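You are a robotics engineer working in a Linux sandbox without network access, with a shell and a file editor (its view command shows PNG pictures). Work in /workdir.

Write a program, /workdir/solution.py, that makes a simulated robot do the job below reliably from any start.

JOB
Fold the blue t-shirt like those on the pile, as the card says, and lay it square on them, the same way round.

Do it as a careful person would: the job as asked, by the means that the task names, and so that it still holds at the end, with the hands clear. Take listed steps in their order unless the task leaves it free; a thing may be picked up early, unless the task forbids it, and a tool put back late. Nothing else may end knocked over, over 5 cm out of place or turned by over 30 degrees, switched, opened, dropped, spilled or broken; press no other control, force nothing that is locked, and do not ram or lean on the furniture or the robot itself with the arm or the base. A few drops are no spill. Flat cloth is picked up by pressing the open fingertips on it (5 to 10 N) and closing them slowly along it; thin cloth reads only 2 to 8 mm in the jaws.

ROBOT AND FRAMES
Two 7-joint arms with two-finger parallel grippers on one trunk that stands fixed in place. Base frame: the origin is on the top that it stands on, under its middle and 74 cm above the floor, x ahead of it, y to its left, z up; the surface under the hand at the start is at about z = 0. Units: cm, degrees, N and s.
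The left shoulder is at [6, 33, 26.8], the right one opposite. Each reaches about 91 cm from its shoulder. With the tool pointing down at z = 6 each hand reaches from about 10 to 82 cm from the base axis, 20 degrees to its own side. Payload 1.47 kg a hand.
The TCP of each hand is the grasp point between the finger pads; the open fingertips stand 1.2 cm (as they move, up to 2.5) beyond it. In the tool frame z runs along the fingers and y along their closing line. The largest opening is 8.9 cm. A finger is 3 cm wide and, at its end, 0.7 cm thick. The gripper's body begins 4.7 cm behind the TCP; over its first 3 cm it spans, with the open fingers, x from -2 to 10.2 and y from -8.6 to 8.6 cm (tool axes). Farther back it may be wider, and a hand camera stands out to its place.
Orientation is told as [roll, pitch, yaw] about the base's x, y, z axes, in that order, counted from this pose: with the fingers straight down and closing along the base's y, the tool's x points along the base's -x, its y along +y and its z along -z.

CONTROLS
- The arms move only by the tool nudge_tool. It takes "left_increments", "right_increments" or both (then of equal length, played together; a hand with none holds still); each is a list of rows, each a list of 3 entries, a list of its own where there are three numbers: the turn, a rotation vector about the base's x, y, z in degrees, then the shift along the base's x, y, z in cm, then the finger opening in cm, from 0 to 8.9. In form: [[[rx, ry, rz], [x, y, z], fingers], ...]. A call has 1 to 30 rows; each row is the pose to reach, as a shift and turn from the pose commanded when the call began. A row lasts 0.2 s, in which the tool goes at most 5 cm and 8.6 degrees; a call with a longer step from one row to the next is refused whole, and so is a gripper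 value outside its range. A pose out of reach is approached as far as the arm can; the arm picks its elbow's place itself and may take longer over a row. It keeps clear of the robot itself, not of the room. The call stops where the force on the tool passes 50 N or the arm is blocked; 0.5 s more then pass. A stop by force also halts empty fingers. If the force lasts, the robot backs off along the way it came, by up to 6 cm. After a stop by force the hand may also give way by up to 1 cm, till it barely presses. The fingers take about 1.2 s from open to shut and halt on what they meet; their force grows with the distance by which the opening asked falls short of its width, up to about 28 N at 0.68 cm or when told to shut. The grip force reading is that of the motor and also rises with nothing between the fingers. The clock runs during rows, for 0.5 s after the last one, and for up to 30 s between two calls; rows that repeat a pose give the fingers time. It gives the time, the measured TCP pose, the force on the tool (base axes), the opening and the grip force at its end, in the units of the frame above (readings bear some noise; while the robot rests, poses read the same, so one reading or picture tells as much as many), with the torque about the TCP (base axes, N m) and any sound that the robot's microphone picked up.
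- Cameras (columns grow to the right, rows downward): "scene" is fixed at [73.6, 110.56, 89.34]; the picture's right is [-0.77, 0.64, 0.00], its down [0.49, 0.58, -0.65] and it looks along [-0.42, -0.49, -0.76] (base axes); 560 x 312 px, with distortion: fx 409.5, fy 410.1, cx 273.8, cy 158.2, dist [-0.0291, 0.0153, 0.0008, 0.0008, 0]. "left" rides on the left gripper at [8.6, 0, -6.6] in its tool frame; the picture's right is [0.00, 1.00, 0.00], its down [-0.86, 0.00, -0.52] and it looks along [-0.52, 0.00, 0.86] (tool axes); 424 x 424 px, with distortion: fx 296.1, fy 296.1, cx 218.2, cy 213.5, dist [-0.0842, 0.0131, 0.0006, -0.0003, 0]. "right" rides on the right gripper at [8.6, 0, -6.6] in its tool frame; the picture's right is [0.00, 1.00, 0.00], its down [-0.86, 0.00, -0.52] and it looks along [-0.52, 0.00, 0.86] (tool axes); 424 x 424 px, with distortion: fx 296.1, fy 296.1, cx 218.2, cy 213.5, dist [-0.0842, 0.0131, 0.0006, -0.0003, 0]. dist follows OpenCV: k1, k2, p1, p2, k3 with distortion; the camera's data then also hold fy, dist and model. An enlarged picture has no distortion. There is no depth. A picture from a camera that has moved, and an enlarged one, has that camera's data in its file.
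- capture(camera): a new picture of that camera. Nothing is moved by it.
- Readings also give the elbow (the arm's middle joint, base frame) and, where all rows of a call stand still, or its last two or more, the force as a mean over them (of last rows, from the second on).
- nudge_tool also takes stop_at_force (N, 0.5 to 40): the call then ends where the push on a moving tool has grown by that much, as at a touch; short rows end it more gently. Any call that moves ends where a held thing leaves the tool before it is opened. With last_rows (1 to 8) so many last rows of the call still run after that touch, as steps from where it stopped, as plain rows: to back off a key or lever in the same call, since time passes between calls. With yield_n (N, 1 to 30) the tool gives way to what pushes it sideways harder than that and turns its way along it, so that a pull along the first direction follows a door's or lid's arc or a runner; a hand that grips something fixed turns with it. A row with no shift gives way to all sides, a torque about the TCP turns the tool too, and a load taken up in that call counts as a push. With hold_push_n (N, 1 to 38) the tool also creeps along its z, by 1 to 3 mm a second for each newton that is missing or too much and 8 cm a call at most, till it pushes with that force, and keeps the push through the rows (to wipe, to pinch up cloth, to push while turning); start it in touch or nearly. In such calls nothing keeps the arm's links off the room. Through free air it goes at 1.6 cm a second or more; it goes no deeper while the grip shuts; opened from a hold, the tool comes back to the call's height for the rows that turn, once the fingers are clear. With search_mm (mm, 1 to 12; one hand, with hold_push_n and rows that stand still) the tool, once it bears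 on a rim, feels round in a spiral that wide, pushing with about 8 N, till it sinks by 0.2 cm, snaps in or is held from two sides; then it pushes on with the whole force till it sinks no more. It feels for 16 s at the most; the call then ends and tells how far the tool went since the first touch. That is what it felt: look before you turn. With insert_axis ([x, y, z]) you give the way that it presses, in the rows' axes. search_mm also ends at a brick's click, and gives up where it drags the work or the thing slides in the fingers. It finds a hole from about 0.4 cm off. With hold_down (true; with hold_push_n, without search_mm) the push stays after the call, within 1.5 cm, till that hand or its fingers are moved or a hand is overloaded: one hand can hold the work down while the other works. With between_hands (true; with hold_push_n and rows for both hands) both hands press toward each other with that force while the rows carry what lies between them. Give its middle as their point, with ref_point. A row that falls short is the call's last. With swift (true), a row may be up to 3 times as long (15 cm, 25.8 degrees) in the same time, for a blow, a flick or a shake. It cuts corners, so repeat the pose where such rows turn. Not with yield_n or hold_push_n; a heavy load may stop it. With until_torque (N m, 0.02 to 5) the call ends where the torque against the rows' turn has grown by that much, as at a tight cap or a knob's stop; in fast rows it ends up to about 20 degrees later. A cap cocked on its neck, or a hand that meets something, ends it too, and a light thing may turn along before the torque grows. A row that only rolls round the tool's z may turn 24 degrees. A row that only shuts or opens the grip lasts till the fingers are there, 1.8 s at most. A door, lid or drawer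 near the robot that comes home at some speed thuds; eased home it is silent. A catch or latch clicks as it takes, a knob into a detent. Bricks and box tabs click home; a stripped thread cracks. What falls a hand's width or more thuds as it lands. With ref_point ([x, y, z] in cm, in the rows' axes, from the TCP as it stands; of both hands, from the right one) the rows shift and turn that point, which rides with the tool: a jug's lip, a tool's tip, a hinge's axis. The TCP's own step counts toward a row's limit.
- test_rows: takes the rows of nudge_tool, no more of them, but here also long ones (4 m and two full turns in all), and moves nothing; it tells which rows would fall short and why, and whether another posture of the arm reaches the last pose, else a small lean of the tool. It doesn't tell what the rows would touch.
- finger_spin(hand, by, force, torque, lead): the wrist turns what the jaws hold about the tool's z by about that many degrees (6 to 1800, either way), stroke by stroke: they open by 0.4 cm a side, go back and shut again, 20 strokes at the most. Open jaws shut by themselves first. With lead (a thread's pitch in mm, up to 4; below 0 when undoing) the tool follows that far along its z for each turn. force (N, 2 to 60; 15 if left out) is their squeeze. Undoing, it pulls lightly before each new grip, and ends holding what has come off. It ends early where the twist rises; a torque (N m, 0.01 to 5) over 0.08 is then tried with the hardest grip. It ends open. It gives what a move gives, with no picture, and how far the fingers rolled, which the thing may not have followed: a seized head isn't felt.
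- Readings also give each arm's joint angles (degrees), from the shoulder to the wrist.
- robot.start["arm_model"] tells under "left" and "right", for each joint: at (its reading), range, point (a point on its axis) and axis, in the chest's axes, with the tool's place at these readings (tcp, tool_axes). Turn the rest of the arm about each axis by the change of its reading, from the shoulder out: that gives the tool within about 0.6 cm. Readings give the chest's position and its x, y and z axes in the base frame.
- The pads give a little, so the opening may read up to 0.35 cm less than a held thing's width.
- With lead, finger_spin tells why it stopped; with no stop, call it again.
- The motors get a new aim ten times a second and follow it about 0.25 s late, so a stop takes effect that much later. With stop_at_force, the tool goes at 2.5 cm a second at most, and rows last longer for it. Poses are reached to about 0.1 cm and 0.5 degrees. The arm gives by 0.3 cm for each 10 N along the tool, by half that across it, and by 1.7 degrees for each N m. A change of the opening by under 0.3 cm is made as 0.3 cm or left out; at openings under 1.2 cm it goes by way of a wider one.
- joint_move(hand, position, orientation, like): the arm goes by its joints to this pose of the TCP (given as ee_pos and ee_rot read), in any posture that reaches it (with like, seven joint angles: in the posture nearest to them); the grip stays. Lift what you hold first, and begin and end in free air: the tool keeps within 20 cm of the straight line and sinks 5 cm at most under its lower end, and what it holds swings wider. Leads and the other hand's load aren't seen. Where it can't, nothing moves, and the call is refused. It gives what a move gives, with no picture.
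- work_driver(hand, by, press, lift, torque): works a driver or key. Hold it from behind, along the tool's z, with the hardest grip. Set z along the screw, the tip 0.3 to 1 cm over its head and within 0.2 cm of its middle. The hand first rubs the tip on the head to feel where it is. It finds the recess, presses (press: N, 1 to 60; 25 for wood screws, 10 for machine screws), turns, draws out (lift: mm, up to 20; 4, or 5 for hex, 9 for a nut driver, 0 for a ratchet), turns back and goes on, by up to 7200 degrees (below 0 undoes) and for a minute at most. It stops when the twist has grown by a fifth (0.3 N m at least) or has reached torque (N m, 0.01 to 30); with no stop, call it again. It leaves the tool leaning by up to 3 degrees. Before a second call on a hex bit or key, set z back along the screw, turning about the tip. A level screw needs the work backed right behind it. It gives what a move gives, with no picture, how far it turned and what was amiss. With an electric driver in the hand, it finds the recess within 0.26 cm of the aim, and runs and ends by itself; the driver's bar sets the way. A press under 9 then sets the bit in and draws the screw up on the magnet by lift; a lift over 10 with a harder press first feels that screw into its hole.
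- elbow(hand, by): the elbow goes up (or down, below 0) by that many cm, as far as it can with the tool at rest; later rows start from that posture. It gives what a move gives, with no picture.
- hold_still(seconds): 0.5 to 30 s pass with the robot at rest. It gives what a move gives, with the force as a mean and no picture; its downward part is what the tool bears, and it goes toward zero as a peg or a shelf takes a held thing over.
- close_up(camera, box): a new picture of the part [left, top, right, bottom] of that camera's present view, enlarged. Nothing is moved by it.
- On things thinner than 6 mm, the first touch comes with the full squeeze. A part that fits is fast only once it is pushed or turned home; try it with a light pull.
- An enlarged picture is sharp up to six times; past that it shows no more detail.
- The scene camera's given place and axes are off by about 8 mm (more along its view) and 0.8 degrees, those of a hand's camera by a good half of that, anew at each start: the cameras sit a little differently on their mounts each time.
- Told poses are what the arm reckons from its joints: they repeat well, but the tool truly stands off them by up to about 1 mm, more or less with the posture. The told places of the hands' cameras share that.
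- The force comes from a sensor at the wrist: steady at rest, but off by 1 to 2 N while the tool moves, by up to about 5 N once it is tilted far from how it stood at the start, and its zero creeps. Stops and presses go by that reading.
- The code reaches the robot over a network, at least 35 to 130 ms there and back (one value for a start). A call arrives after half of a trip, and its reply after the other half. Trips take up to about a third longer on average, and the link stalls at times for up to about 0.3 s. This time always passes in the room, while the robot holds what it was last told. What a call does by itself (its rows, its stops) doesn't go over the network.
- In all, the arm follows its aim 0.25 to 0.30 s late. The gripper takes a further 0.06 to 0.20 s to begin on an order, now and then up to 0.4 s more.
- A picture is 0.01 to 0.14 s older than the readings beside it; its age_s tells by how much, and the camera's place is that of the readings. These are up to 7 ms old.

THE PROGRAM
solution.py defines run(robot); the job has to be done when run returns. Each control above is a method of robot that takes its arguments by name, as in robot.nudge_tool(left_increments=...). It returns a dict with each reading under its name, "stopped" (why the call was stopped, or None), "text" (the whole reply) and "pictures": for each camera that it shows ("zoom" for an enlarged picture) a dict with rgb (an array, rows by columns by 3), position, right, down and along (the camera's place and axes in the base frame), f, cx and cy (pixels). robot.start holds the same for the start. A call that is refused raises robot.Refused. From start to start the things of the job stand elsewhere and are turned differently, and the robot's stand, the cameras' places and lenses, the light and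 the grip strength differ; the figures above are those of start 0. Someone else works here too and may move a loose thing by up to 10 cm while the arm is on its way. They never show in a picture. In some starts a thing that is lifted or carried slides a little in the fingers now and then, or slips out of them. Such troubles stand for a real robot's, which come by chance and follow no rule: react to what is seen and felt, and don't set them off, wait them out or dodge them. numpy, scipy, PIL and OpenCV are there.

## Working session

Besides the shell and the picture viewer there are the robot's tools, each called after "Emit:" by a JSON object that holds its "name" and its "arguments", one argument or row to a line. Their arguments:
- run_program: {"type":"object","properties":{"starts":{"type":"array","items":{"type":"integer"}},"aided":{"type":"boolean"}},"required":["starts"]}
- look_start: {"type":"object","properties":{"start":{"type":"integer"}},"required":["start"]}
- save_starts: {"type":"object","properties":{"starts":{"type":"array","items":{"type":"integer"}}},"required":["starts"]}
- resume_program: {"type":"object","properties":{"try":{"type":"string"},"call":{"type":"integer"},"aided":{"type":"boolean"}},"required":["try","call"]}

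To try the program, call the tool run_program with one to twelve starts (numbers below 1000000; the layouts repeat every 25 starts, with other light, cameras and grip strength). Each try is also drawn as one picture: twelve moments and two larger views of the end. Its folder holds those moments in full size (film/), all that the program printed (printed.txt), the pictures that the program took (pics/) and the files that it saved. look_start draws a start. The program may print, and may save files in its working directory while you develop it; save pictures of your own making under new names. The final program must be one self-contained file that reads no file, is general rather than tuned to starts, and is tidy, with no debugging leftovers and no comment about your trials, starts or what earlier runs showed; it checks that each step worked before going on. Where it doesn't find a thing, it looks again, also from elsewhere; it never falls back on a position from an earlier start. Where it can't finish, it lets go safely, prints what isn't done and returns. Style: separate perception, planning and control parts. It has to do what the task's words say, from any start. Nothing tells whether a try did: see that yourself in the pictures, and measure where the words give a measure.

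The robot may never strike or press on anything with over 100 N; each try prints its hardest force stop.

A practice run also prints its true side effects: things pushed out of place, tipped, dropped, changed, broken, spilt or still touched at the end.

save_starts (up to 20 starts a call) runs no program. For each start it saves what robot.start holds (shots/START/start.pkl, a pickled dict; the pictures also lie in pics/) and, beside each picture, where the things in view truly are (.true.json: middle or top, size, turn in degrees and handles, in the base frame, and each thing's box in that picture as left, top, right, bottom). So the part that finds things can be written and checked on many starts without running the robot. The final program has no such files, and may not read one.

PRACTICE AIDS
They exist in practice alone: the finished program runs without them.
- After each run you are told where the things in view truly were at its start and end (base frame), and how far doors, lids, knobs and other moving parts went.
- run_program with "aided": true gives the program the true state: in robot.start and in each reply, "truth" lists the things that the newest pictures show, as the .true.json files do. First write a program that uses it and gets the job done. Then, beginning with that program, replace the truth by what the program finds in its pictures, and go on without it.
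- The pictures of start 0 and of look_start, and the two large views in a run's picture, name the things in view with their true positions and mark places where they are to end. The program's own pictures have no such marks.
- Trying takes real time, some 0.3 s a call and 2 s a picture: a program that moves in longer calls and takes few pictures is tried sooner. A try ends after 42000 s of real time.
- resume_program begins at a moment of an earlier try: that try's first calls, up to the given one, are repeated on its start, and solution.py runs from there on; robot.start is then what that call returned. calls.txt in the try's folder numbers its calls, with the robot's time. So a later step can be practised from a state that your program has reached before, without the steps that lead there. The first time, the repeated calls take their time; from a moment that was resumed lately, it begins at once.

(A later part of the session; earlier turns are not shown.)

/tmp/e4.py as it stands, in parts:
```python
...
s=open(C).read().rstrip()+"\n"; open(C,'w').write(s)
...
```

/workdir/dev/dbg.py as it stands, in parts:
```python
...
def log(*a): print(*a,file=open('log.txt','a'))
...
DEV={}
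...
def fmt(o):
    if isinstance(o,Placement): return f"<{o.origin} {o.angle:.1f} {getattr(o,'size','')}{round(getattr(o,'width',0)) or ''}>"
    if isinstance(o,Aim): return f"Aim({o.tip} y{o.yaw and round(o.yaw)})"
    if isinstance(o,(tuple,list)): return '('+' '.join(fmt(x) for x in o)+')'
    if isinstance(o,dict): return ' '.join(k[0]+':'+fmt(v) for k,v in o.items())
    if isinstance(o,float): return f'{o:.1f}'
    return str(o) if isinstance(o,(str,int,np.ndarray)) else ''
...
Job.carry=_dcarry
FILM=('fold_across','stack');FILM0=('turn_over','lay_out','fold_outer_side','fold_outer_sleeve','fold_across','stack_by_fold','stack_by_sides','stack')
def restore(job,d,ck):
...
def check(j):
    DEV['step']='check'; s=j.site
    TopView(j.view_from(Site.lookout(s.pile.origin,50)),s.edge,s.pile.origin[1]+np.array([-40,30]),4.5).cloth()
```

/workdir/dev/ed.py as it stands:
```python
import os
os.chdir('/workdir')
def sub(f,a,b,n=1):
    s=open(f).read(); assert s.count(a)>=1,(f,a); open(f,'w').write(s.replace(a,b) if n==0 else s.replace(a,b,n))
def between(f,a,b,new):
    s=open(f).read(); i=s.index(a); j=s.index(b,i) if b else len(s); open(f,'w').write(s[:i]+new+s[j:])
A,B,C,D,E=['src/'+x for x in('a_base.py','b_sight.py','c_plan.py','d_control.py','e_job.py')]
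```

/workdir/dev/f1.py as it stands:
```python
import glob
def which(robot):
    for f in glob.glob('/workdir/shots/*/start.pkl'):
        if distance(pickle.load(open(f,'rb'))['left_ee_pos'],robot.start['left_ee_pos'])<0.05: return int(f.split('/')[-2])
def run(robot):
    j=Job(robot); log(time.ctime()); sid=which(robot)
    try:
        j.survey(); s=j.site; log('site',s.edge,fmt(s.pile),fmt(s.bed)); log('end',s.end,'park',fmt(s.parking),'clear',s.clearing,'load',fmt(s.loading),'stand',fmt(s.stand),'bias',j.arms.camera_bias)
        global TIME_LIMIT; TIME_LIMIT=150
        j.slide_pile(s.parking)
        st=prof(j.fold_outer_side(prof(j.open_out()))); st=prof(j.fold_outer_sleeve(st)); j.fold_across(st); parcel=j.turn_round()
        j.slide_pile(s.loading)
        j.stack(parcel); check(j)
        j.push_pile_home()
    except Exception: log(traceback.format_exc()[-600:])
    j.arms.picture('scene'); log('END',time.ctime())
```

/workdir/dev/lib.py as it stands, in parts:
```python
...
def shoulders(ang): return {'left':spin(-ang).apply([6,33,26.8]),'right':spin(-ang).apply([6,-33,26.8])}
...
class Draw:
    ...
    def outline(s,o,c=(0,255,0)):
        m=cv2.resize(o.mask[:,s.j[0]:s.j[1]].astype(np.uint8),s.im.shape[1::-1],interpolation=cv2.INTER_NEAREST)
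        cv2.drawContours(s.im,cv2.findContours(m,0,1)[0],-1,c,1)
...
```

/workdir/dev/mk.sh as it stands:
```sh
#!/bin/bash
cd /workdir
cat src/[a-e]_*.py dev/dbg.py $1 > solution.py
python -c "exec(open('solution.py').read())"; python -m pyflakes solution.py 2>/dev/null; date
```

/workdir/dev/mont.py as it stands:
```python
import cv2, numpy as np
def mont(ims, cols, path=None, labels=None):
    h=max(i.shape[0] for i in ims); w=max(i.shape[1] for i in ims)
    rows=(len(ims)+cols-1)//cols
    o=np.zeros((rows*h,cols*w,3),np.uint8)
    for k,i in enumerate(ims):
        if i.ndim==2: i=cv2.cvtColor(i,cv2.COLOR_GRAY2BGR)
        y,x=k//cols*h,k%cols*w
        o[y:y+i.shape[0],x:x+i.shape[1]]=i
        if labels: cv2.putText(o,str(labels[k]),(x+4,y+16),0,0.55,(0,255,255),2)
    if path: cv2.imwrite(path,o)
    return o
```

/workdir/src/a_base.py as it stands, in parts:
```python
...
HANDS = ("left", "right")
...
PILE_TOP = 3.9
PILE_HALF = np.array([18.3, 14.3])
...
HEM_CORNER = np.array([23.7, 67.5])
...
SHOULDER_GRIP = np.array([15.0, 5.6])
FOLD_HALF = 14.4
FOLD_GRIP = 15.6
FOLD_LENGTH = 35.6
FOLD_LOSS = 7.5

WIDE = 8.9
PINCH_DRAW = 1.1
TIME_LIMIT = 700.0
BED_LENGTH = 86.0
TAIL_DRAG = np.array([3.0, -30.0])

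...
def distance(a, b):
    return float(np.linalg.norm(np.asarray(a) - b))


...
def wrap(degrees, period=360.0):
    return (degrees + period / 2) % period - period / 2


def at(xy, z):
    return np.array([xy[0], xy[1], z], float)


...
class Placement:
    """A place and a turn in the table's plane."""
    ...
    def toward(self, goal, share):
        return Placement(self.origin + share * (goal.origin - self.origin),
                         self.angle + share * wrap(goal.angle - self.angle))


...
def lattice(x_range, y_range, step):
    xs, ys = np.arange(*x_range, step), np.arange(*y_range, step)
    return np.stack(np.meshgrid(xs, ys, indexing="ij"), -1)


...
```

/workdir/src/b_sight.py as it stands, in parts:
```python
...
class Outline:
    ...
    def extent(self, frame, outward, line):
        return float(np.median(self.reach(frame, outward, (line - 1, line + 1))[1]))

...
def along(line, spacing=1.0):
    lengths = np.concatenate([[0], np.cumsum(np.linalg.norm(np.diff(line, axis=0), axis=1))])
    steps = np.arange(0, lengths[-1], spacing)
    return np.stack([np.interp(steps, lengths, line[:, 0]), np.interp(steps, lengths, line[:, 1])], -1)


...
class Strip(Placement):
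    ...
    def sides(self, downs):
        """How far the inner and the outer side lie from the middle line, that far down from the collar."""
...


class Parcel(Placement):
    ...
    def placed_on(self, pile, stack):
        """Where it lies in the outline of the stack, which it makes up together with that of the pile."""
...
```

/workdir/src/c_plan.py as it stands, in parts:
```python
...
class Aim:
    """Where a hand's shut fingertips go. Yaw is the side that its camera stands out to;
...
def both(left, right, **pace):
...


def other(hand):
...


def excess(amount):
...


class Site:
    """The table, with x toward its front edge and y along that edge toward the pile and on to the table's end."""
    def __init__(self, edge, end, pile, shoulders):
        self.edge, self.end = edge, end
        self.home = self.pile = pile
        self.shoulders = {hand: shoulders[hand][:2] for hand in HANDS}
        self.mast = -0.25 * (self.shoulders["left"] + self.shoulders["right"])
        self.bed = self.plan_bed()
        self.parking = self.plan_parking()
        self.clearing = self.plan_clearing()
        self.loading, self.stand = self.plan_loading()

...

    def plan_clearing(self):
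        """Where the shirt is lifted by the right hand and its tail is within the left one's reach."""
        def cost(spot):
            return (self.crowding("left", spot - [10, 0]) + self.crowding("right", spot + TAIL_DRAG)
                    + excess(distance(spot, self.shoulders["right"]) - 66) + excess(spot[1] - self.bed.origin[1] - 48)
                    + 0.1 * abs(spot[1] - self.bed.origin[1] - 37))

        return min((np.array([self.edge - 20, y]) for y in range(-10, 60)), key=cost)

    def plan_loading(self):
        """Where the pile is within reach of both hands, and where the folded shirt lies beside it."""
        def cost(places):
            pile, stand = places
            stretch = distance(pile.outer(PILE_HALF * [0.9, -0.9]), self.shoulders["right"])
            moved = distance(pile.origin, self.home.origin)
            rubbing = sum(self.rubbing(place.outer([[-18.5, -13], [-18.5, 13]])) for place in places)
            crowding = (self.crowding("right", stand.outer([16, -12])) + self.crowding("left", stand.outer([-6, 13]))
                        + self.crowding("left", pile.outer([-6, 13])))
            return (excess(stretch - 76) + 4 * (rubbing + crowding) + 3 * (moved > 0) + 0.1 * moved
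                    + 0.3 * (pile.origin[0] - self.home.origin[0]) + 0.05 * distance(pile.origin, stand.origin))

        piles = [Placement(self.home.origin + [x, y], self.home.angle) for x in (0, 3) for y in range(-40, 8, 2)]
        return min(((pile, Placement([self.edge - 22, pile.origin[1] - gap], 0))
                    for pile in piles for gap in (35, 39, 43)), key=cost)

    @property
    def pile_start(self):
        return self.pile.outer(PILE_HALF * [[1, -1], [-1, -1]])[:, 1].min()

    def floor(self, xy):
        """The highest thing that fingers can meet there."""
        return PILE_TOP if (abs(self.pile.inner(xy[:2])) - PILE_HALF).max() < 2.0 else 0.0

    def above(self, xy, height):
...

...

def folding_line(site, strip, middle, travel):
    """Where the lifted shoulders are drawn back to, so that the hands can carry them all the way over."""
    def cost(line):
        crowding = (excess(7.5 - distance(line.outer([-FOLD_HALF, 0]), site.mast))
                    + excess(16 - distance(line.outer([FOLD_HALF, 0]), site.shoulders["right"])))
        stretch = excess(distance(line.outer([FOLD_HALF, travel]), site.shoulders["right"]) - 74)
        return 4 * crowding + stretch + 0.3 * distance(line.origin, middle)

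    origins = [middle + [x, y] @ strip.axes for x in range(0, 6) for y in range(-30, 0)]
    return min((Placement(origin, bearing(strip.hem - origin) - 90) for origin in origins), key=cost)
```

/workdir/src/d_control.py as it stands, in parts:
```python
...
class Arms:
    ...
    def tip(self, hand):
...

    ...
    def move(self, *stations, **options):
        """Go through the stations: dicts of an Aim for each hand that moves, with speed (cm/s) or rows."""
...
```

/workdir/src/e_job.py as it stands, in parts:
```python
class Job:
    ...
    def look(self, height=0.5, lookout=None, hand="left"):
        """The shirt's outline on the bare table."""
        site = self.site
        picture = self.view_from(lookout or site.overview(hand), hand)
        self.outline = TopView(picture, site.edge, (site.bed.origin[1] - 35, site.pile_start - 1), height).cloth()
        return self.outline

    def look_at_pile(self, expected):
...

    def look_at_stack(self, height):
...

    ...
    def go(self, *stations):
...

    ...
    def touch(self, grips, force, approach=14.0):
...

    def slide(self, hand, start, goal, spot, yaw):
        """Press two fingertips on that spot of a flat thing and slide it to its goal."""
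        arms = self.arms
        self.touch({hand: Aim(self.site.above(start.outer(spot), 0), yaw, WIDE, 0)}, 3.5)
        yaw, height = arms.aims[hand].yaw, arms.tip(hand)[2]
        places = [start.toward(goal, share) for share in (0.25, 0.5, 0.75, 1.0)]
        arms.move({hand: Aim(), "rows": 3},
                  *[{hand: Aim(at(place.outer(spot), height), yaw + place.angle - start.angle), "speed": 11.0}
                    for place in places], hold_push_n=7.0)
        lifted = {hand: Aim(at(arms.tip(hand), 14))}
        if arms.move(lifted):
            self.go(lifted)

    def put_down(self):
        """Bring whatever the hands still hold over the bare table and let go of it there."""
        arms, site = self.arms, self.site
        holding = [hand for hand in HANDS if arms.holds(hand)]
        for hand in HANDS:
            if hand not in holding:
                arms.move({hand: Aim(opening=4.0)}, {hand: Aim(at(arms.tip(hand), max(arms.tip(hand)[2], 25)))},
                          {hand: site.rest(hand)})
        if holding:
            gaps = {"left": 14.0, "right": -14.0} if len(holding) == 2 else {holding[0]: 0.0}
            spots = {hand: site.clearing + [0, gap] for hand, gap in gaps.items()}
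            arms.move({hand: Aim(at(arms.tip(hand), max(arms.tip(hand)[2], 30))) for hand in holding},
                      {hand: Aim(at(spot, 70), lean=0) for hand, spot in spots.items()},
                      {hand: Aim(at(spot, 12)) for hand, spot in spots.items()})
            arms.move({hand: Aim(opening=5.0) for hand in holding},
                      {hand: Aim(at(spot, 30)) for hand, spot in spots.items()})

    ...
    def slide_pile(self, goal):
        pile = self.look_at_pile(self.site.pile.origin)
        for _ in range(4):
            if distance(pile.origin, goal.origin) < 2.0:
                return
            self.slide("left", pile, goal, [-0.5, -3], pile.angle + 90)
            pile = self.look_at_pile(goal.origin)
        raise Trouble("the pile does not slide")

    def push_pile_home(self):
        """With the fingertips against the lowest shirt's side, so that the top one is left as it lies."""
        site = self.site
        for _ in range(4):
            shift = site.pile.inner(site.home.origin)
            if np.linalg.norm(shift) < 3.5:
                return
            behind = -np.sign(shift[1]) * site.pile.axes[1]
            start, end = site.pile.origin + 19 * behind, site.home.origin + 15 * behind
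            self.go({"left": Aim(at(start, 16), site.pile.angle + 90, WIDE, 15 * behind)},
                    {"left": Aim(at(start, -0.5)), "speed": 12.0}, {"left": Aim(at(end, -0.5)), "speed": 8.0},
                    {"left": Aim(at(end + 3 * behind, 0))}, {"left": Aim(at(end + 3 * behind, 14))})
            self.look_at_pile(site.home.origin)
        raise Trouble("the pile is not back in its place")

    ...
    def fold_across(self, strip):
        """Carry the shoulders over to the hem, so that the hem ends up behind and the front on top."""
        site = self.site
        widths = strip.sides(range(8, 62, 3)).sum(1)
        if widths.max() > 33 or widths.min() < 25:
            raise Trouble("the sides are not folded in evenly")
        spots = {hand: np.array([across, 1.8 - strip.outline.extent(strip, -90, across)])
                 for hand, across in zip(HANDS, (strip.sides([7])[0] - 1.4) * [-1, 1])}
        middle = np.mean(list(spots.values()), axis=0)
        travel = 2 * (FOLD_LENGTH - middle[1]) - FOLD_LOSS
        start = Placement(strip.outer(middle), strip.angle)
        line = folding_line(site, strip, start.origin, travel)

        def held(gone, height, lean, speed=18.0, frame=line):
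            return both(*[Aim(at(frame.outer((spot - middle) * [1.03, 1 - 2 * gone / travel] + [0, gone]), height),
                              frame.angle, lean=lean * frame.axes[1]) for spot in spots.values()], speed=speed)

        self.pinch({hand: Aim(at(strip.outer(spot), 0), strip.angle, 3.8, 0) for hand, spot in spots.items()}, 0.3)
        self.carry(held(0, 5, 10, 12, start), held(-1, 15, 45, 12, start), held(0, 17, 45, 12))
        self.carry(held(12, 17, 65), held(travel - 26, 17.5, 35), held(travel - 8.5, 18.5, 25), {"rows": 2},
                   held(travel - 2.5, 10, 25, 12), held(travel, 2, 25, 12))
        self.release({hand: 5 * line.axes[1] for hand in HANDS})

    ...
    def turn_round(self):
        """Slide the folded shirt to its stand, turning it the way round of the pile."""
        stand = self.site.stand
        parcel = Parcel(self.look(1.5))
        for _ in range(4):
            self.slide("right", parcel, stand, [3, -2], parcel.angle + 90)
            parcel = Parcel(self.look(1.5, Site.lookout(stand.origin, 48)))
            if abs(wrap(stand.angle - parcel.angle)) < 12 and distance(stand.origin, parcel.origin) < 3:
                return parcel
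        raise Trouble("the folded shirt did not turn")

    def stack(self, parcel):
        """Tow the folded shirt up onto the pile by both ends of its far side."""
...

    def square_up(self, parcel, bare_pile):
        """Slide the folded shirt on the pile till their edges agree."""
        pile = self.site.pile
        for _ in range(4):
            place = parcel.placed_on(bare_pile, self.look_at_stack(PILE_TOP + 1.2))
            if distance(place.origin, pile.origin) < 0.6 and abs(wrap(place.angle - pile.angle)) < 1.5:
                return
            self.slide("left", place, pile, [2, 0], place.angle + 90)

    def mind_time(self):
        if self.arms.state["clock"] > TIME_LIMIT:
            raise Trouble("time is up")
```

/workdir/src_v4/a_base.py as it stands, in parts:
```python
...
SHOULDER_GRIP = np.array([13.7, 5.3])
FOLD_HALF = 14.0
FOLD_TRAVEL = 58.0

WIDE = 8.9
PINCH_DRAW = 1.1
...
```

```bash
cd /workdir; grep -h "^site" runs/*/log.txt | head -0; for d in runs/*; do s=$(grep -m1 "^site" $d/log.txt 2>/dev/null | cut -c1-100); e=$(grep -m1 "^end" $d/log.txt 2>/dev/null| cut -c1-12); [ -n "$s" ] && echo "$d $s $e"; done | sed 's/runs.//' | awk '{print}' | sort -t t -k3 -n | cut -c1-110; ls keep shots/11 shots/11/pics
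```

```text
008_start0 site 0.2915878102673348 62.26449085411202 [40.4 70.4] -5.41146980825328 -12.146717208203341 
014_start0 site 62.22287824164944 <[40.4 70.5] -4.9 > <[ 37.2 -13. ] 0.0 > 
016_start0 site 62.035822681836805 <[40.2 71.1] -4.7 > <[ 38. -11.] 0.0 > end 110.58427093604203 park <[40.2 7
017_start0 site 62.08199269068394 <[40.3 71. ] -4.8 > <[ 38.1 -11. ] 0.0 > end 110.5261
020_start0 site 62.10489129568381 <[40.3 71.1] -4.8 > <[ 38.1 -11. ] 0.0 > end 110.5767
016_start1 site 41.82203460151794 <[21.1 62.5] 4.0 > <[17.8  5. ] 0.0 > end 99.48919347698812 park <[21.8 90.5
017_start1 site 41.792233737710085 <[21.1 62.5] 3.9 > <[17.8  5. ] 0.0 > end 99.48908
016_start2 site 41.73571178617812 <[21.6 65.1] 1.2 > <[17.7  5. ] 0.0 > end 99.63819281066736 park <[22.3 90.5
016_start3 site 42.09567692103355 <[21.  80.4] 1.7 > <[18.1  5. ] 0.0 > end 109.37682562349528 park <[21.7 90.
019_start3 site 42.09410606933971 <[21.  80.4] 1.7 > <[18.1  5. ] 0.0 > end 109.3970
020_start3 site 42.11245093747364 <[21.  80.4] 1.7 > <[18.1  5. ] 0.0 > end 109.3536
008_start6 site -45.24346007728169 36.0281705728658 [14.8 56.7] 2.5847921040328785 6 
014_start6 site 36.30911768324302 <[15.1 57.4] 2.7 > <[16.3  7. ] 6.4 > 
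016_start6 site 36.45157025937211 <[15.2 56.8] 2.7 > <[12.5  8. ] 0.0 > end 95.30072124657241 park <[15.9 92.3
014_start8 site 41.830294026007955 <[16.8 61.1] 3.0 > <[16.8  7. ] 5.1 > 
008_start10 site -72.53730715233752 23.79062191945308 [-7.2 56.1] 28.225832120611393 6 
014_start10 site 41.41317768648719 <[19.5 53.6] 1.0 > <[21.4  1. ] 6.6 > 
015_start10 site 41.42119518489686 <[19.5 53.6] 1.0 > <[21.4  1. ] 6.6 > 
016_start10 site 41.775352234568345 <[19.8 53.6] 1.0 > <[18.8  4. ] 0.0 > end 90.08763815373582 park <[20.5 87
017_start10 site 41.76827763303737 <[19.8 53.6] 1.1 > <[18.8  4. ] 0.0 > end 90.06723
019_start10 site 41.788190535055904 <[19.9 53.6] 1.0 > <[18.8  4. ] 0.0 > end 90.07237
020_start10 site 41.83295341595449 <[19.9 53.6] 1.0 > <[18.8  4. ] 0.0 > end 90.09053
016_start11 site 52.12360074609359 <[29.1 65.1] -0.1 > <[29.1 -9. ] 0.0 > end 94.59533358646058 park <[29.8 76
014_start12 site 36.832955469228864 <[15.4 63.9] 4.0 > <[11.8  9. ] 1.9 > 
015_start12 site 36.84173438822864 <[15.5 63.9] 4.0 > <[11.8  9. ] 1.9 > 
008_start13 site -45.5350919541797 36.771420075891314 [12.  66.5] 5.792960198257681 6 
016_start13 site 36.43631201945339 <[11.8 65.9] 5.5 > <[12.4  8. ] 0.0 > end 94.85703263430064 park <[12.5 91.
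017_start13 site 36.437592459741026 <[11.8 65.9] 5.5 > <[12.4  8. ] 0.0 > end 94.88120
019_start13 site 36.41099800636472 <[11.8 65.9] 5.5 > <[12.4  8. ] 0.0 > end 94.86025
020_start13 site 36.47443745927089 <[11.9 65.9] 5.5 > <[12.5  8. ] 0.0 > end 94.86947
021_start13 site 36.47443745927089 <[12.3 90.7] 2.5 > <[12.5  8. ] 0.0 > 
022_start13 site 36.47443745927089 <[12.3 90.7] 2.5 > <[12.5  8. ] 0.0 > 
023_start13 site 36.47443745927089 <[12.3 90.7] 2.5 > <[10.5  5.5] 0.0 > 
024_start13 site 36.47443745927089 <[12.3 90.7] 2.5 > <[10.5  5.5] 0.0 > 
026_start13 site 36.47443745927089 <[12.3 90.7] 2.5 > <[10.5  5.5] 0.0 > 
027_start13 site 36.47443745927089 <[14.  53.6] 2.8 > <[10.5  5.5] 0.0 > 
014_start15 site 52.34154752690268 <[28.2 55.4] -0.6 > <[32.3  6. ] 8.4 > 
015_start15 site 52.34154752690268 <[28.2 55.4] -0.6 > <[32.3  6. ] 8.4 > 
016_start15 site 51.993947975869084 <[27.8 56.1] -0.7 > <[ 30. -10.] 0.0 > end 94.64153913248958 park <[28.5 7
019_start16 site 41.57812374078108 <[20.9 67.6] 2.0 > <[17.6  6. ] 0.0 > end 104.6481
008_start19 site -45.26847693006814 35.532267612583496 [10.6 85.3] 0.9845791436174309 6 
016_start19 site 36.42103491316353 <[11.5 85.6] 2.0 > <[12.4  8. ] 0.0 > end 115.58572080218386 park <[12.2 93
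017_start19 site 36.372818208397995 <[11.4 85.3] 2.0 > <[12.4  8. ] 0.0 > end 115.2992
019_start19 site 36.351779952159276 <[11.5 85.2] 1.9 > <[12.4  8. ] 0.0 > end 115.2153
020_start19 site 36.317527224667806 <[11.4 85.3] 2.0 > <[12.3  8. ] 0.0 > end 115.3233
016_start21 site 36.88884373634996 <[12.9 78.3] -2.9 > <[12.9  8. ] 0.0 > end 114.82351264036916 park <[13.6 9
008_start23 site 0.3829584529667862 56.605387556118394 [34.9 47.4] 4.188664806970259 -35.11311631701594 
016_start23 site 56.613786596633496 <[34.9 48. ] 4.1 > <[ 32.6 -11. ] 0.0 > end 83.52449072985303 park <[35.6 
017_start23 site 56.609504471699104 <[35. 48.] 4.2 > <[ 32.6 -11. ] 0.0 > end 83.46958
019_start23 site 56.63183918842762 <[34.9 48. ] 4.2 > <[ 32.6 -11. ] 0.0 > end 83.49643
020_start23 site 56.608095088071046 <[34.9 48. ] 4.1 > <[ 32.6 -11. ] 0.0 > end 83.46360
013_start101 site 41.94633073294104 <[21.  62.5] 4.2 > <[16.9  6. ] 1.4 > 
013_start110 site 42.44068161344298 <[20.5 53.6] 0.9 > <[22.4 -4. ] 6.6 > 
013_start113 site 36.29473856312981 <[12.1 65.3] 5.6 > <[12.3  9. ] 5.3 > 
013_start119 site 36.377485507464556 <[11.7 84.6] 1.7 > <[16.4  2. ] 3.2 > 
013_start122 site 41.76337323955341 <[19.3 72.2] 9.2 > <[16.8  7. ] 1.8 > 
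013_start123 site 55.77492632597674 <[33.6 48.1] 4.0 > <[30.8 -9. ] 2.4 > 
keep:
p1
p13
p23

shots/11:
pics
start.pkl

shots/11/pics:
000_left.json
000_left.png
000_left.true.json
000_right.json
000_right.png
000_right.true.json
000_scene.json
000_scene.png
000_scene.true.json
```

```bash
cd /workdir; python - <<'E'
import cv2,glob,sys
sys.path.insert(0,'dev')
from mont import mont
fs=[glob.glob(f'shots/{s}/pics/*scene.png')[0] for s in (11,15,13,21)]
mont([cv2.resize(cv2.imread(f),None,fx=1.5,fy=1.5) for f in fs],2,'v/b.png',fs)
E
```

```text
(no output)
```

View /workdir/v/b.png

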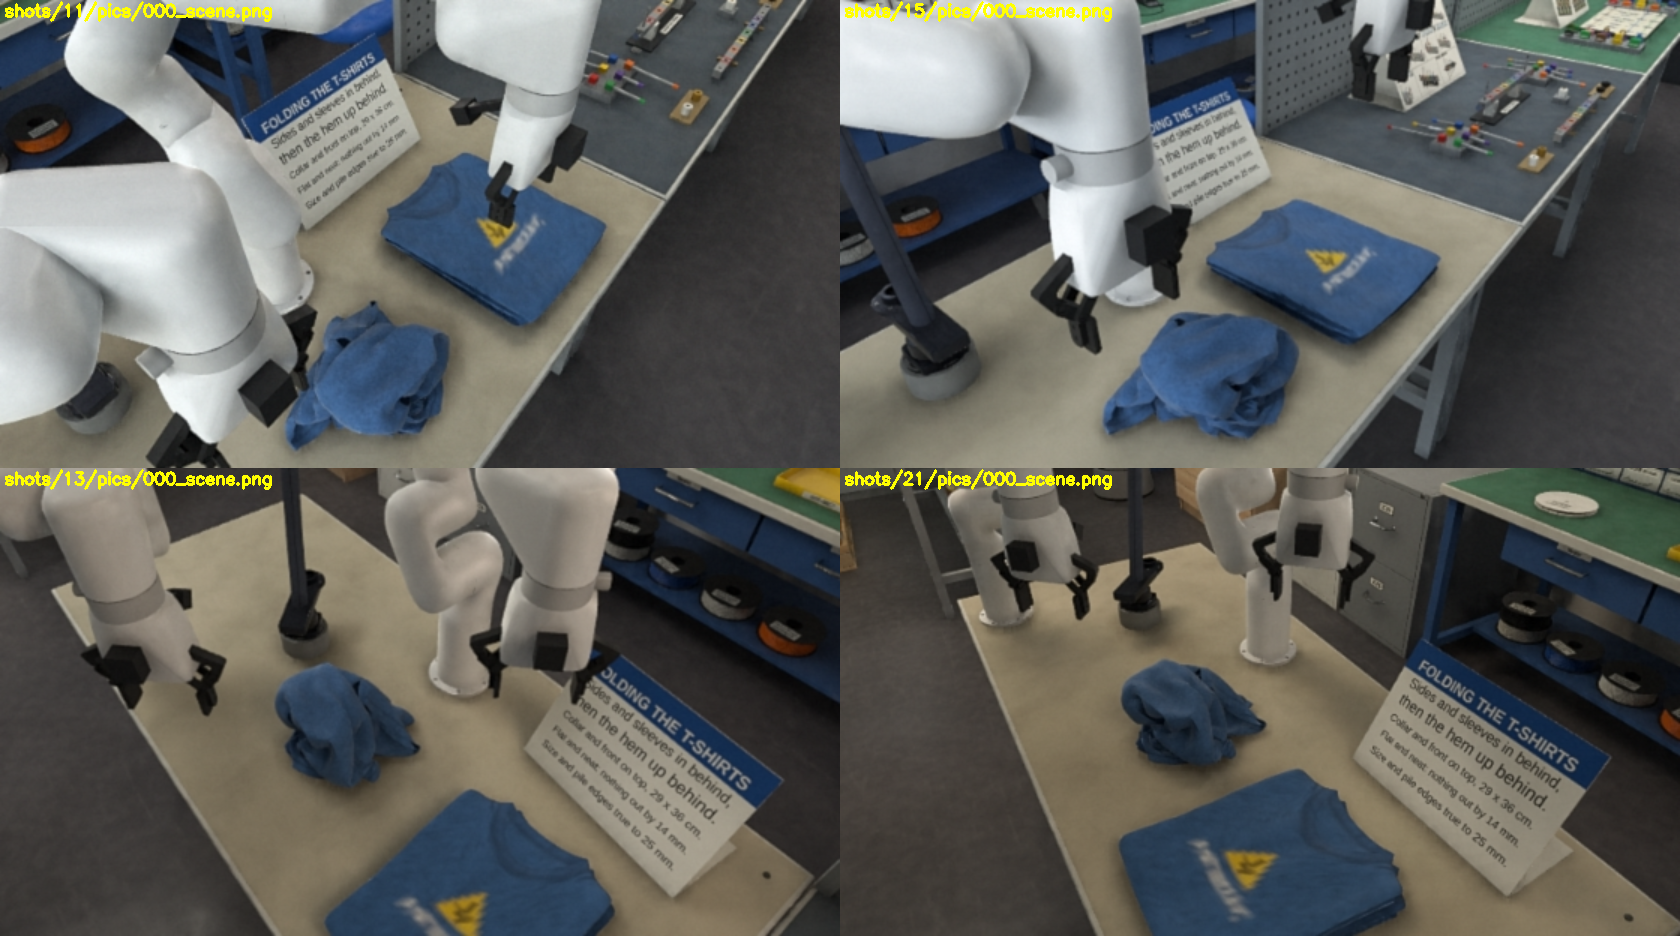

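```bash
cd /workdir; cp -r src src_v5; cat > /tmp/x.py <<'E'
from ed import *
sub(A,'''FOLD_HALF = 14.4
FOLD_GRIP = 15.6
FOLD_LENGTH = 35.6
''','''FOLD_HALF = 14.0
FOLD_GRIP = 15.2
FOLD_LENGTH = 35.0
''')
sub(A,'''PINCH_DRAW = 1.1
TIME_LIMIT = 700.0
BED_LENGTH = 86.0
''','''TIME_LIMIT = 1000.0
BED_LENGTH = 84.0
LOADING_GAP = 35.5
MAST_ROOM = 13.5
''')
between(C,'        self.bed = self.plan_bed()','    def plan_clearing','''        self.feet = np.array([self.mast, *self.shoulders.values()])
        self.bed = self.plan_bed()
        self.clearing = self.plan_clearing()
        self.stand = self.plan_stand()
        self.parking = self.plan_parking()

    def crowding(self, hand, xy):
        """By how much a hand there lacks room from the robot itself."""
        limits = ((self.shoulders[hand], 21.0), (self.shoulders[other(hand)], 15.0), (self.mast, MAST_ROOM))
        return sum(excess(limit - distance(xy, centre)) for centre, limit in limits)

    def room(self, points):
        """How near the robot's feet come to those points."""
        return np.linalg.norm(np.reshape(points, (-1, 1, 2)) - self.feet, axis=-1).min()

    def rubbing(self, line):
        return excess(7.0 - self.room(along(line)))

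    def plan_bed(self):
        """Where the open shirt lies: along the table's edge, the collar away from the pile."""
        def cost(bed):
            spots = (("right", (-13, 6)), ("right", (12, 0)), ("left", (-13, 65)), ("left", (-12.5, 4)))
            rubbing = self.rubbing(bed.outer([[-FOLD_HALF - 1, 2], [-FOLD_HALF - 1, HEM_CORNER[1]]]))
            return (3 * sum(self.crowding(hand, bed.outer(spot)) for hand, spot in spots) + 12 * rubbing
                    + 2.5 * bed.origin[0] + 0.1 * abs(bed.origin[1] + BED_LENGTH - self.home.origin[1]))

        return min((Placement([self.edge - inset, y], 0) for inset in np.arange(23.5, 26.1, 0.5)
                    for y in np.arange(min(12.0, self.end - BED_LENGTH - 3), -30, -0.5)), key=cost)

    def plan_parking(self):
        """Where the pile waits while the shirt needs the room."""
        clear = self.bed.origin[1] + BED_LENGTH
        if self.home.origin[1] > clear + 1:
            return self.home
        lane = max(self.home.origin[0] + 0.7, self.loading(self.stand).origin[0])
        return Placement([lane, min(clear + 5, self.end - 3)], 0)

''')
between(C,'    def plan_loading','    @property','''    def plan_stand(self):
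        """Where the folded shirt lies ready, so that both hands can draw it onto the pile beside it."""
        def cost(stand):
            pile = self.loading(stand)
            stretch = excess(distance(pile.outer([15.5, 12]), self.shoulders["right"]) - 76)
            rubbing = (self.rubbing(stand.outer([[-18, 8], [-18, -8], [-15, -14.5], [18, -14.5]]))
                       + self.rubbing(pile.outer([[-19.5, -14], [-19.5, 30]])))
            crowding = (self.crowding("right", stand.outer([3, -4])) + self.crowding("left", stand.outer([-9, 12]))
                        + self.crowding("left", pile.outer([-7, 12])))
            shift = pile.origin - self.home.origin
            return (stretch + 4 * (rubbing + crowding + excess(0.7 - shift[0])) + 0.5 * excess(shift[0] - 2)
                    + 0.1 * abs(shift[1]) + 0.15 * abs(pile.angle - self.home.angle))

        return min((Placement([self.edge - inset, y], angle) for inset in np.arange(18.5, 25)
                    for y in range(-20, 25) for angle in (0, 3, 6)), key=cost)

    @staticmethod
    def loading(parcel):
        """Where the pile has to be for a folded shirt that lies there."""
        return Placement(parcel.outer([0, LOADING_GAP]), parcel.angle)

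''')
sub(C,'''def folding_line(''','''def turning_path(site, start, goal):
    """Places on the folded shirt's way, with its turn made clear of the robot's feet and the table's edge."""
    def cost(spot):
        return (excess(31 - site.room(spot)) + 0.5 * excess(spot[0] - site.edge + 23)
                + 0.1 * (distance(start.origin, spot) + distance(spot, goal.origin)))

    spot = min(goal.origin + lattice((-8, 1), (0, 40), 1.0).reshape(-1, 2), key=cost)
    if abs(wrap(goal.angle - start.angle)) < 20:
        return [start, start.toward(goal, 1.0)]
    turning = [Placement(spot, start.toward(goal, share).angle) for share in (0.05, 0.35, 0.65, 0.95)]
    return [start, *turning, start.toward(goal, 1.0)]


def folding_line(''')
sub(E,'site.pile_start - 1)','site.pile_start - 0.4)')
between(E,'    def slide(self','    def put_down','''    def slide(self, hand, places, spot):
        """Press two fingertips on that spot of a flat thing and slide it from the first place through the others."""
        arms, start = self.arms, places[0]
        self.touch({hand: Aim(self.site.above(start.outer(spot), 0), start.angle + 90, WIDE, 0)}, 3.5)
        yaw, height = arms.aims[hand].yaw, arms.tip(hand)[2]
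        arms.move({hand: Aim(), "rows": 3},
                  *[{hand: Aim(at(place.outer(spot), height), yaw + place.angle - start.angle), "speed": 11.0, "rows": 3}
                    for place in places[1:]], hold_push_n=7.0)
        lifted = {hand: Aim(at(arms.tip(hand), 14))}
        if arms.move(lifted):
            self.go(lifted)

''')
sub(E,'''            if distance(pile.origin, goal.origin) < 2.0:
                return
            self.slide("left", pile, goal, [-0.5, -3], pile.angle + 90)''','''            if distance(pile.origin, goal.origin) < 1.6:
                return
            self.slide("left", [pile, goal], [-0.5, -3])''')
between(E,'        for _ in range(4):\n            shift = site.pile.inner','            self.look_at_pile(site.home.origin)','''        for _ in range(5):
            shift = site.home.origin - site.pile.origin
            if np.linalg.norm(shift) < 3.0:
                return
            axis = int(abs(shift[1]) > min(3.0, abs(shift[0])))
            if site.rubbing(site.pile.outer(PILE_HALF * [-1, -1]) + np.array([[0, 0], shift])):
                shift[1 - axis] = 0
            behind = -np.sign(shift[axis]) * site.pile.axes[axis]
            start = site.pile.origin + (PILE_HALF[axis] + 4.7) * behind
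            end = start - 4 * behind + shift
            self.go({"left": Aim(at(start, 16), site.pile.angle + 90 * axis, WIDE, 15 * behind)},
                    {"left": Aim(at(start, -0.5)), "speed": 12.0}, {"left": Aim(at(end, -0.5)), "speed": 8.0},
                    {"left": Aim(at(end + 3 * behind, 0))}, {"left": Aim(at(end + 3 * behind, 14))})
''')
sub(E,'self.look_at_pile(site.home.origin)','self.look_at_pile(site.pile.origin + shift)')
sub(E,'''self.slide("right", parcel, stand, [3, -2], parcel.angle + 90)''','''self.slide("right", turning_path(self.site, parcel, stand), [3, -2])''')
sub(E,'''< 12 and distance(stand.origin, parcel.origin) < 3:''','''< 5 and distance(stand.origin, parcel.origin) < 2.5:''')
between(E,'    def square_up','    def mind_time','')
sub(E,'''        spots = {hand: np.array([across, 1.8 - strip.outline.extent(strip, -90, across)])
                 for hand, across in zip(HANDS, (strip.sides([7])[0] - 1.4) * [-1, 1])}
''','''        spots = shoulder_spots(site, strip)
''')
sub(C,'''def folding_line(''','''def shoulder_spots(site, strip):
    """Where the hands take the strip by its shoulders: as near its sides as the robot's mast allows."""
    def spot(across):
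        return np.array([across, 1.8 - strip.outline.extent(strip, -90, across)])

    inner, outer = strip.sides([7])[0] - 1.4
    shift = min(np.arange(0, 2.6, 0.25),
                key=lambda shift: excess(MAST_ROOM - distance(strip.outer(spot(shift - inner)), site.mast)))
    return both(spot(shift - inner), spot(outer))


def folding_line(''')
E
cd dev; PYTHONPATH=. python /tmp/x.py; cd ..
cat > dev/sites.py <<'E'
import time
exec(''.join(open('/workdir/src/'+f).read() for f in('a_base.py','b_sight.py','c_plan.py')))
np.set_printoptions(precision=1,suppress=True)
L={0:(62.1,110.6,(40.3,71.1),-4.8),11:(52.1,94.6,(29.1,65.1),0),15:(52,94.6,(27.8,56.1),-.7),23:(56.6,83.5,(34.9,48),4.1),
1:(41.8,99.5,(21.1,62.5),4),3:(42.1,109.4,(21,80.4),1.7),8:(41.8,100,(16.8,61.1),3),10:(41.8,90.1,(19.9,53.6),1),22:(41.8,104,(19.3,72.2),9.2),
6:(36.4,95.3,(15.2,56.8),2.7),13:(36.4,94.9,(11.9,65.9),5.5),19:(36.4,115.3,(11.4,85.3),2),21:(36.9,114.8,(12.9,78.3),-2.9)}
def site(k):
    e,end,p,a=L[k]; sh=dict(left=np.array([6,33.]),right=np.array([6,-33.])) if k in(0,11,15,23) else dict(left=np.array([-19.1,27.6]),right=np.array([27.6,-19.1]))
    return Site(e,end,Placement(p,a),sh)
if __name__=='__main__':
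  for k in L:
    t=time.time(); s=site(k); ld=s.loading(s.stand)
    print(k,s.edge,'home',s.home.origin,'bed',s.bed.origin,'mast',round(distance(s.bed.outer([-12.6,4.8]),s.mast),1),'park',s.parking.origin,'stand',s.stand.origin,s.stand.angle,'load',ld.origin,'R',round(distance(ld.outer([15.5,12]),s.shoulders['right'])),'L',round(distance(ld.outer([-9,12]),s.shoulders['left'])),'clear',s.clearing,round(time.time()-t,2))
E
python dev/sites.py
```

```text
0 62.1 home [40.3 71.1] bed [ 36.1 -13. ] mast 27.7 park [41.6 76. ] stand [ 41.6 -20. ] 0.0 load [41.6 15.5] R 79 L 27 clear [42.1 22. ] 0.11
11 52.1 home [29.1 65.1] bed [ 28.1 -12.9] mast 20.2 park [33.6 76.1] stand [ 33.6 -19. ] 0.0 load [33.6 16.5] R 75 L 19 clear [32.1 19. ] 0.11
15 52 home [27.8 56.1] bed [ 28.  -12.9] mast 20.1 park [33.5 76.1] stand [ 33.5 -19. ] 0.0 load [33.5 16.5] R 75 L 19 clear [32 19] 0.11
23 56.6 home [34.9 48. ] bed [ 30.6 -14.5] mast 23.1 park [36.2 74.5] stand [ 38.1 -20. ] 3.0 load [36.2 15.5] R 76 L 21 clear [36.6 22. ] 0.1
1 41.8 home [21.1 62.5] bed [15.8  6.5] mast 14.4 park [23.3 95.5] stand [23.3  8. ] 0.0 load [23.3 43.5] R 75 L 44 clear [21.8 43. ] 0.12
3 42.1 home [21.  80.4] bed [16.1  6.5] mast 14.6 park [21.7 95.5] stand [23.6  8. ] 3.0 load [21.7 43.5] R 76 L 42 clear [22.1 43. ] 0.12
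8 41.8 home [16.8 61.1] bed [15.8  6.5] mast 14.4 park [18.6 95.5] stand [22.3  7. ] 6.0 load [18.6 42.3] R 75 L 38 clear [21.8 43. ] 0.12
10 41.8 home [19.9 53.6] bed [18.3  3.1] mast 12.7 park [21.4 87.1] stand [23.3  8. ] 3.0 load [21.4 43.5] R 76 L 41 clear [21.8 40. ] 0.11
22 41.8 home [19.3 72.2] bed [15.8  6.5] mast 14.4 park [21.4 95.5] stand [23.3  8. ] 3.0 load [21.4 43.5] R 76 L 41 clear [21.8 43. ] 0.12
6 36.4 home [15.2 56.8] bed [10.4  7.8] mast 14.7 park [16.  92.3] stand [17.9 17. ] 3.0 load [16.  52.5] R 84 L 44 clear [16.4 45. ] 0.12
13 36.4 home [11.9 65.9] bed [10.4  7.4] mast 14.3 park [14.2 91.9] stand [17.9 16. ] 6.0 load [14.2 51.3] R 84 L 42 clear [16.4 44. ] 0.12
19 36.4 home [11.4 85.3] bed [10.4  7.5] mast 14.4 park [14.2 96.5] stand [17.9 16. ] 6.0 load [14.2 51.3] R 84 L 42 clear [16.4 44. ] 0.12
21 36.9 home [12.9 78.3] bed [10.9  7.5] mast 14.4 park [14.7 96.5] stand [18.4 16. ] 6.0 load [14.7 51.3] R 84 L 42 clear [16.9 44. ] 0.12
```

```bash
cd /workdir; cat > /tmp/x.py <<'E'
from ed import *
sub(C,'min(clear + 5, self.end - 3)','min(clear + 3.5, self.end - 3)')
sub('dev/f1.py','''        j.slide_pile(s.loading)
        j.stack(parcel); check(j)
''','''        j.slide_pile(s.loading(parcel)); DEV['step']='bare'; bare=j.look_at_stack(PILE_TOP)
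        j.outline=parcel.outline; j.stack(parcel); DEV['step']='check'; log('pile',fmt(s.pile)); parcel.placed_on(bare,j.look_at_stack(PILE_TOP+1.2))
''')
sub('dev/dbg.py',"FILM=('fold_across','stack')","FILM=('turn_over','fold_across','stack')")
E
cd dev; PYTHONPATH=. python /tmp/x.py; cd ..; dev/mk.sh dev/f1.py; for s in 13 23 1; do python dev/mock.py $s; grep -v "^#" /tmp/mock/log.txt | tail -22 | cut -c1-160; done
```

```text
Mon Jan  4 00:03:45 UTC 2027
  = fold_outer_sleeve <[11.5  7.3] 0.2 >
  frame <[11.5  7.3] 0.2 > miss 0.6 len 66.625 corner 
  inner [14.2 14.  14.  13.8 13.8 13.8 13.8 13.8 13.8 13.8]
  outer [13.2 13.2 13.5 13.8 13.8 13.8 13.8 13.8 13.8 13.8]
  width [27.5 27.2 27.5 27.5 27.5 27.5 27.5 27.5 27.5 27.5]
>> fold_across (<[11.5  7.3] 0.2 >)
  = folding_line <[11.   5.9] -0.3 >
>> pinch (l:Aim([-1.4 12.   0. ] y0) r:Aim([23.3 11.7  0. ] y0) 0.3)
>> turn_round ()
>> slide (right (<[11.4 52.3] -90.0 [35.8 27.8]> <[13.8 40. ] -85.2 > <[13.8 40. ] -56.4 > <[13.8 40. ] -27.6 > <[13.8 40. ] 1.2 > <[18.8 15. ] 6.0 >) (3 -2))
  = turn_round <[18.8 15. ] 6.0 [36. 28.]>
>> slide_pile (<[15.1 50.3] 6.0 >)
  = find_pile <[15.1 91.9] -0.0 >
>> slide (left (<[15.1 91.9] -0.0 > <[15.1 50.3] 6.0 >) (-0.5 -3))
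  = find_pile <[15.1 50.3] 6.1 >
>> stack (<[18.8 15. ] 6.0 [36. 28.]>)
>> pinch (l:Aim([ 9.  26.1  0.8] y6) r:Aim([32.8 28.6  0.8] y6) 0.4)
pile <[15.1 50.3] 6.1 >
  = placed_on <[15.3 50.2] 6.0 >
>> push_pile_home ()
  = find_pile <[12.7 65.9] 5.5 >
END Mon Jan  4 00:03:47 2027
  = fold_outer_sleeve <[ 30.5 -13.9] 0.2 >
  frame <[ 30.5 -13.9] 0.2 > miss 0.6 len 66.625 corner 
  inner [14.2 14.2 14.2 14.  14.  13.8 13.8 13.8 13.8 13.8]
  outer [13.2 13.2 13.5 13.8 13.8 13.8 13.8 13.8 13.8 13.8]
  width [27.5 27.5 27.8 27.8 27.8 27.5 27.5 27.5 27.5 27.5]
>> fold_across (<[ 30.5 -13.9] 0.2 >)
  = folding_line <[ 30.  -23.3] -0.2 >
>> pinch (l:Aim([17.6 -9.1  0. ] y0) r:Aim([42.3 -9.4  0. ] y0) 0.3)
>> turn_round ()
>> slide (right (<[30.3 31.1] -89.5 [36.  27.9]> <[32.8 14. ] -84.9 > <[32.8 14. ] -57.1 > <[32.8 14. ] -29.4 > <[32.8 14. ] -1.6 > <[ 37.8 -20. ] 3.0 >) (3 -2)
  = turn_round <[ 37.8 -20. ] 3.2 [36. 28.]>
>> slide_pile (<[35.8 15.4] 3.2 >)
  = find_pile <[35.9 73.7] -0.0 >
>> slide (left (<[35.9 73.7] -0.0 > <[35.8 15.4] 3.2 >) (-0.5 -3))
  = find_pile <[35.8 15.4] 3.3 >
>> stack (<[ 37.8 -20. ] 3.2 [36. 28.]>)
>> pinch (l:Aim([28.7 -8.3  0.8] y3) r:Aim([52.5 -7.   0.8] y3) 0.4)
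pile <[35.8 15.4] 3.3 >
  = placed_on <[36.  15.3] 3.2 >
>> push_pile_home ()
  = find_pile <[34.6 47.7] 4.1 >
END Mon Jan  4 00:03:49 2027
  = fold_outer_sleeve <[15.6  6.4] 0.2 >
  frame <[15.6  6.4] 0.2 > miss 0.6 len 66.625 corner 
  inner [14.  14.  14.  13.8 13.8 13.8 13.8 13.8 13.8 13.8]
  outer [13.2 13.2 13.5 13.8 13.8 13.8 13.8 13.8 13.8 13.8]
  width [27.2 27.2 27.5 27.5 27.5 27.5 27.5 27.5 27.5 27.5]
>> fold_across (<[15.6  6.4] 0.2 >)
  = folding_line <[19.2  0.9] 3.4 >
>> pinch (l:Aim([ 3. 11.  0.] y0) r:Aim([27.4 10.8  0. ] y0) 0.3)
>> turn_round ()
>> slide (right (<[15.5 51.4] -90.0 [35.8 27.8]> <[16.9 43. ] -85.5 > <[16.9 43. ] -58.5 > <[16.9 43. ] -31.5 > <[16.9 43. ] -4.5 > <[22.9  8. ] 0.0 >) (3 -2))
  = turn_round <[22.8  7.9] -0.0 [35.8 27.8]>
>> slide_pile (<[22.8 43.4] -0.0 >)
  = find_pile <[22.9 94. ] -0.0 >
>> slide (left (<[22.9 94. ] -0.0 > <[22.8 43.4] -0.0 >) (-0.5 -3))
  = find_pile <[22.8 43.4] -0.0 >
>> stack (<[22.8  7.9] -0.0 [35.8 27.8]>)
>> pinch (l:Aim([13.9 19.8  0.8] y0) r:Aim([38.1 19.8  0.8] y0) 0.4)
pile <[22.8 43.4] -0.0 >
  = placed_on <[23. 43.] 0.0 >
>> push_pile_home ()
  = find_pile <[20.7 62.2] 4.0 >
END Mon Jan  4 00:03:51 2027
```

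Emit:
{"name": "run_program", "arguments": {
  "starts": [1,15,10,21],
  "aided": true
}}

```text
start 1: the program ran to its end; ended at 143 s after 54 calls; force stops 0; side effects: esd pile was pushed out of place; picture: runs/028_start1/film.png
truly, at the start (base frame, cm): blue t-shirt middle [35.7, 6.8, 4.3], its own corners (two of the hem, then the upper outer ends) [[37.7, 3.7, 0.3], [35.7, -1.3, 0.2], [27.2, 8.9, 0.1], [43.2, 18.0, 0.1]], the middle of its top edge [36.2, 6.9, 0.9], 14% lying open; folded blue t-shirt middle [58.9, 29.1, 2.9], turned 49.0 degrees; folded blue t-shirt middle [57.9, 30.5, 0.9], turned 47.0 degrees; folding card middle [33.6, 55.8, 10.7], turned 41.0 degrees
truly, at the end (base frame, cm): blue t-shirt middle [40.8, 14.1, 0.5], its own corners (two of the hem, then the upper outer ends) [[61.2, 17.3, 1.0], [56.3, 43.9, 1.7], [29.7, 0.7, 1.2], [48.4, -11.8, -8.4]], the middle of its top edge [18.6, -5.4, 0.2], 61% lying open

start 15: the program ran to its end; ended at 176 s after 62 calls; force stops 0; side effects: esd pile was pushed out of place; picture: runs/028_start15/film.png
truly, at the start (base frame, cm): blue t-shirt middle [31.5, 22.6, 4.3], its own corners (two of the hem, then the upper outer ends) [[35.2, 22.5, 0.3], [38.2, 18.1, 0.2], [25.1, 16.6, 0.1], [26.3, 35.0, 0.1]], the middle of its top edge [31.7, 23.1, 0.9], 13% lying open; folded blue t-shirt middle [27.6, 55.9, 2.9], turned 89.0 degrees; folded blue t-shirt middle [25.9, 56.8, 0.9], turned 87.0 degrees
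truly, at the end (base frame, cm): blue t-shirt middle [30.7, 20.0, 0.4], its own corners (two of the hem, then the upper outer ends) [[37.7, 53.4, 1.2], [27.5, 51.5, 0.5], [30.7, 6.0, 1.1], [53.1, 4.6, -10.9]], the middle of its top edge [27.8, -9.8, 0.2], 60% lying open

start 10: the program ran to its end; ended at 419 s after 158 calls; force stops 0; side effects: none; picture: runs/028_start10/film.png
truly, at the start (base frame, cm): blue t-shirt middle [23.8, 4.9, 4.3], its own corners (two of the hem, then the upper outer ends) [[26.2, 2.0, 0.3], [24.8, -3.2, 0.2], [15.1, 5.9, 0.1], [29.9, 16.9, 0.1]], the middle of its top edge [24.3, 5.0, 0.9], 13% lying open; folded blue t-shirt middle [51.8, 23.5, 2.9], turned 46.0 degrees; folded blue t-shirt middle [51.0, 25.2, 0.9], turned 43.0 degrees; folding card middle [33.1, 51.6, 10.7], turned 50.0 degrees
truly, at the end (base frame, cm): blue t-shirt middle [51.9, 18.9, 5.2], its own corners (two of the hem, then the upper outer ends) [[36.3, 19.9, 4.6], [43.2, 24.8, 4.9], [52.2, 22.6, 5.5], [46.9, 24.1, 4.9]], the middle of its top edge [42.6, 35.5, 4.1], 31% lying open

start 21: the program ran to its end; ended at 432 s after 156 calls; force stops 0; side effects: none; picture: runs/028_start21/film.png
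truly, at the start (base frame, cm): blue t-shirt middle [34.6, 24.1, 4.3], its own corners (two of the hem, then the upper outer ends) [[38.2, 22.8, 0.3], [39.6, 17.6, 0.2], [26.6, 20.6, 0.1], [33.9, 37.5, 0.1]], the middle of its top edge [35.0, 24.5, 0.9], 14% lying open; folding card middle [42.4, 73.3, 10.7], turned 47.0 degrees; folded blue t-shirt middle [64.0, 46.1, 2.9], turned 42.0 degrees; folded blue t-shirt middle [63.7, 48.2, 0.9], turned 40.0 degrees
truly, at the end (base frame, cm): blue t-shirt middle [66.7, 44.9, 5.1], its own corners (two of the hem, then the upper outer ends) [[52.6, 47.2, 4.4], [62.1, 56.5, 4.5], [66.9, 51.9, 5.2], [53.1, 43.9, 4.9]], the middle of its top edge [53.3, 57.8, 4.1], 31% lying open
```

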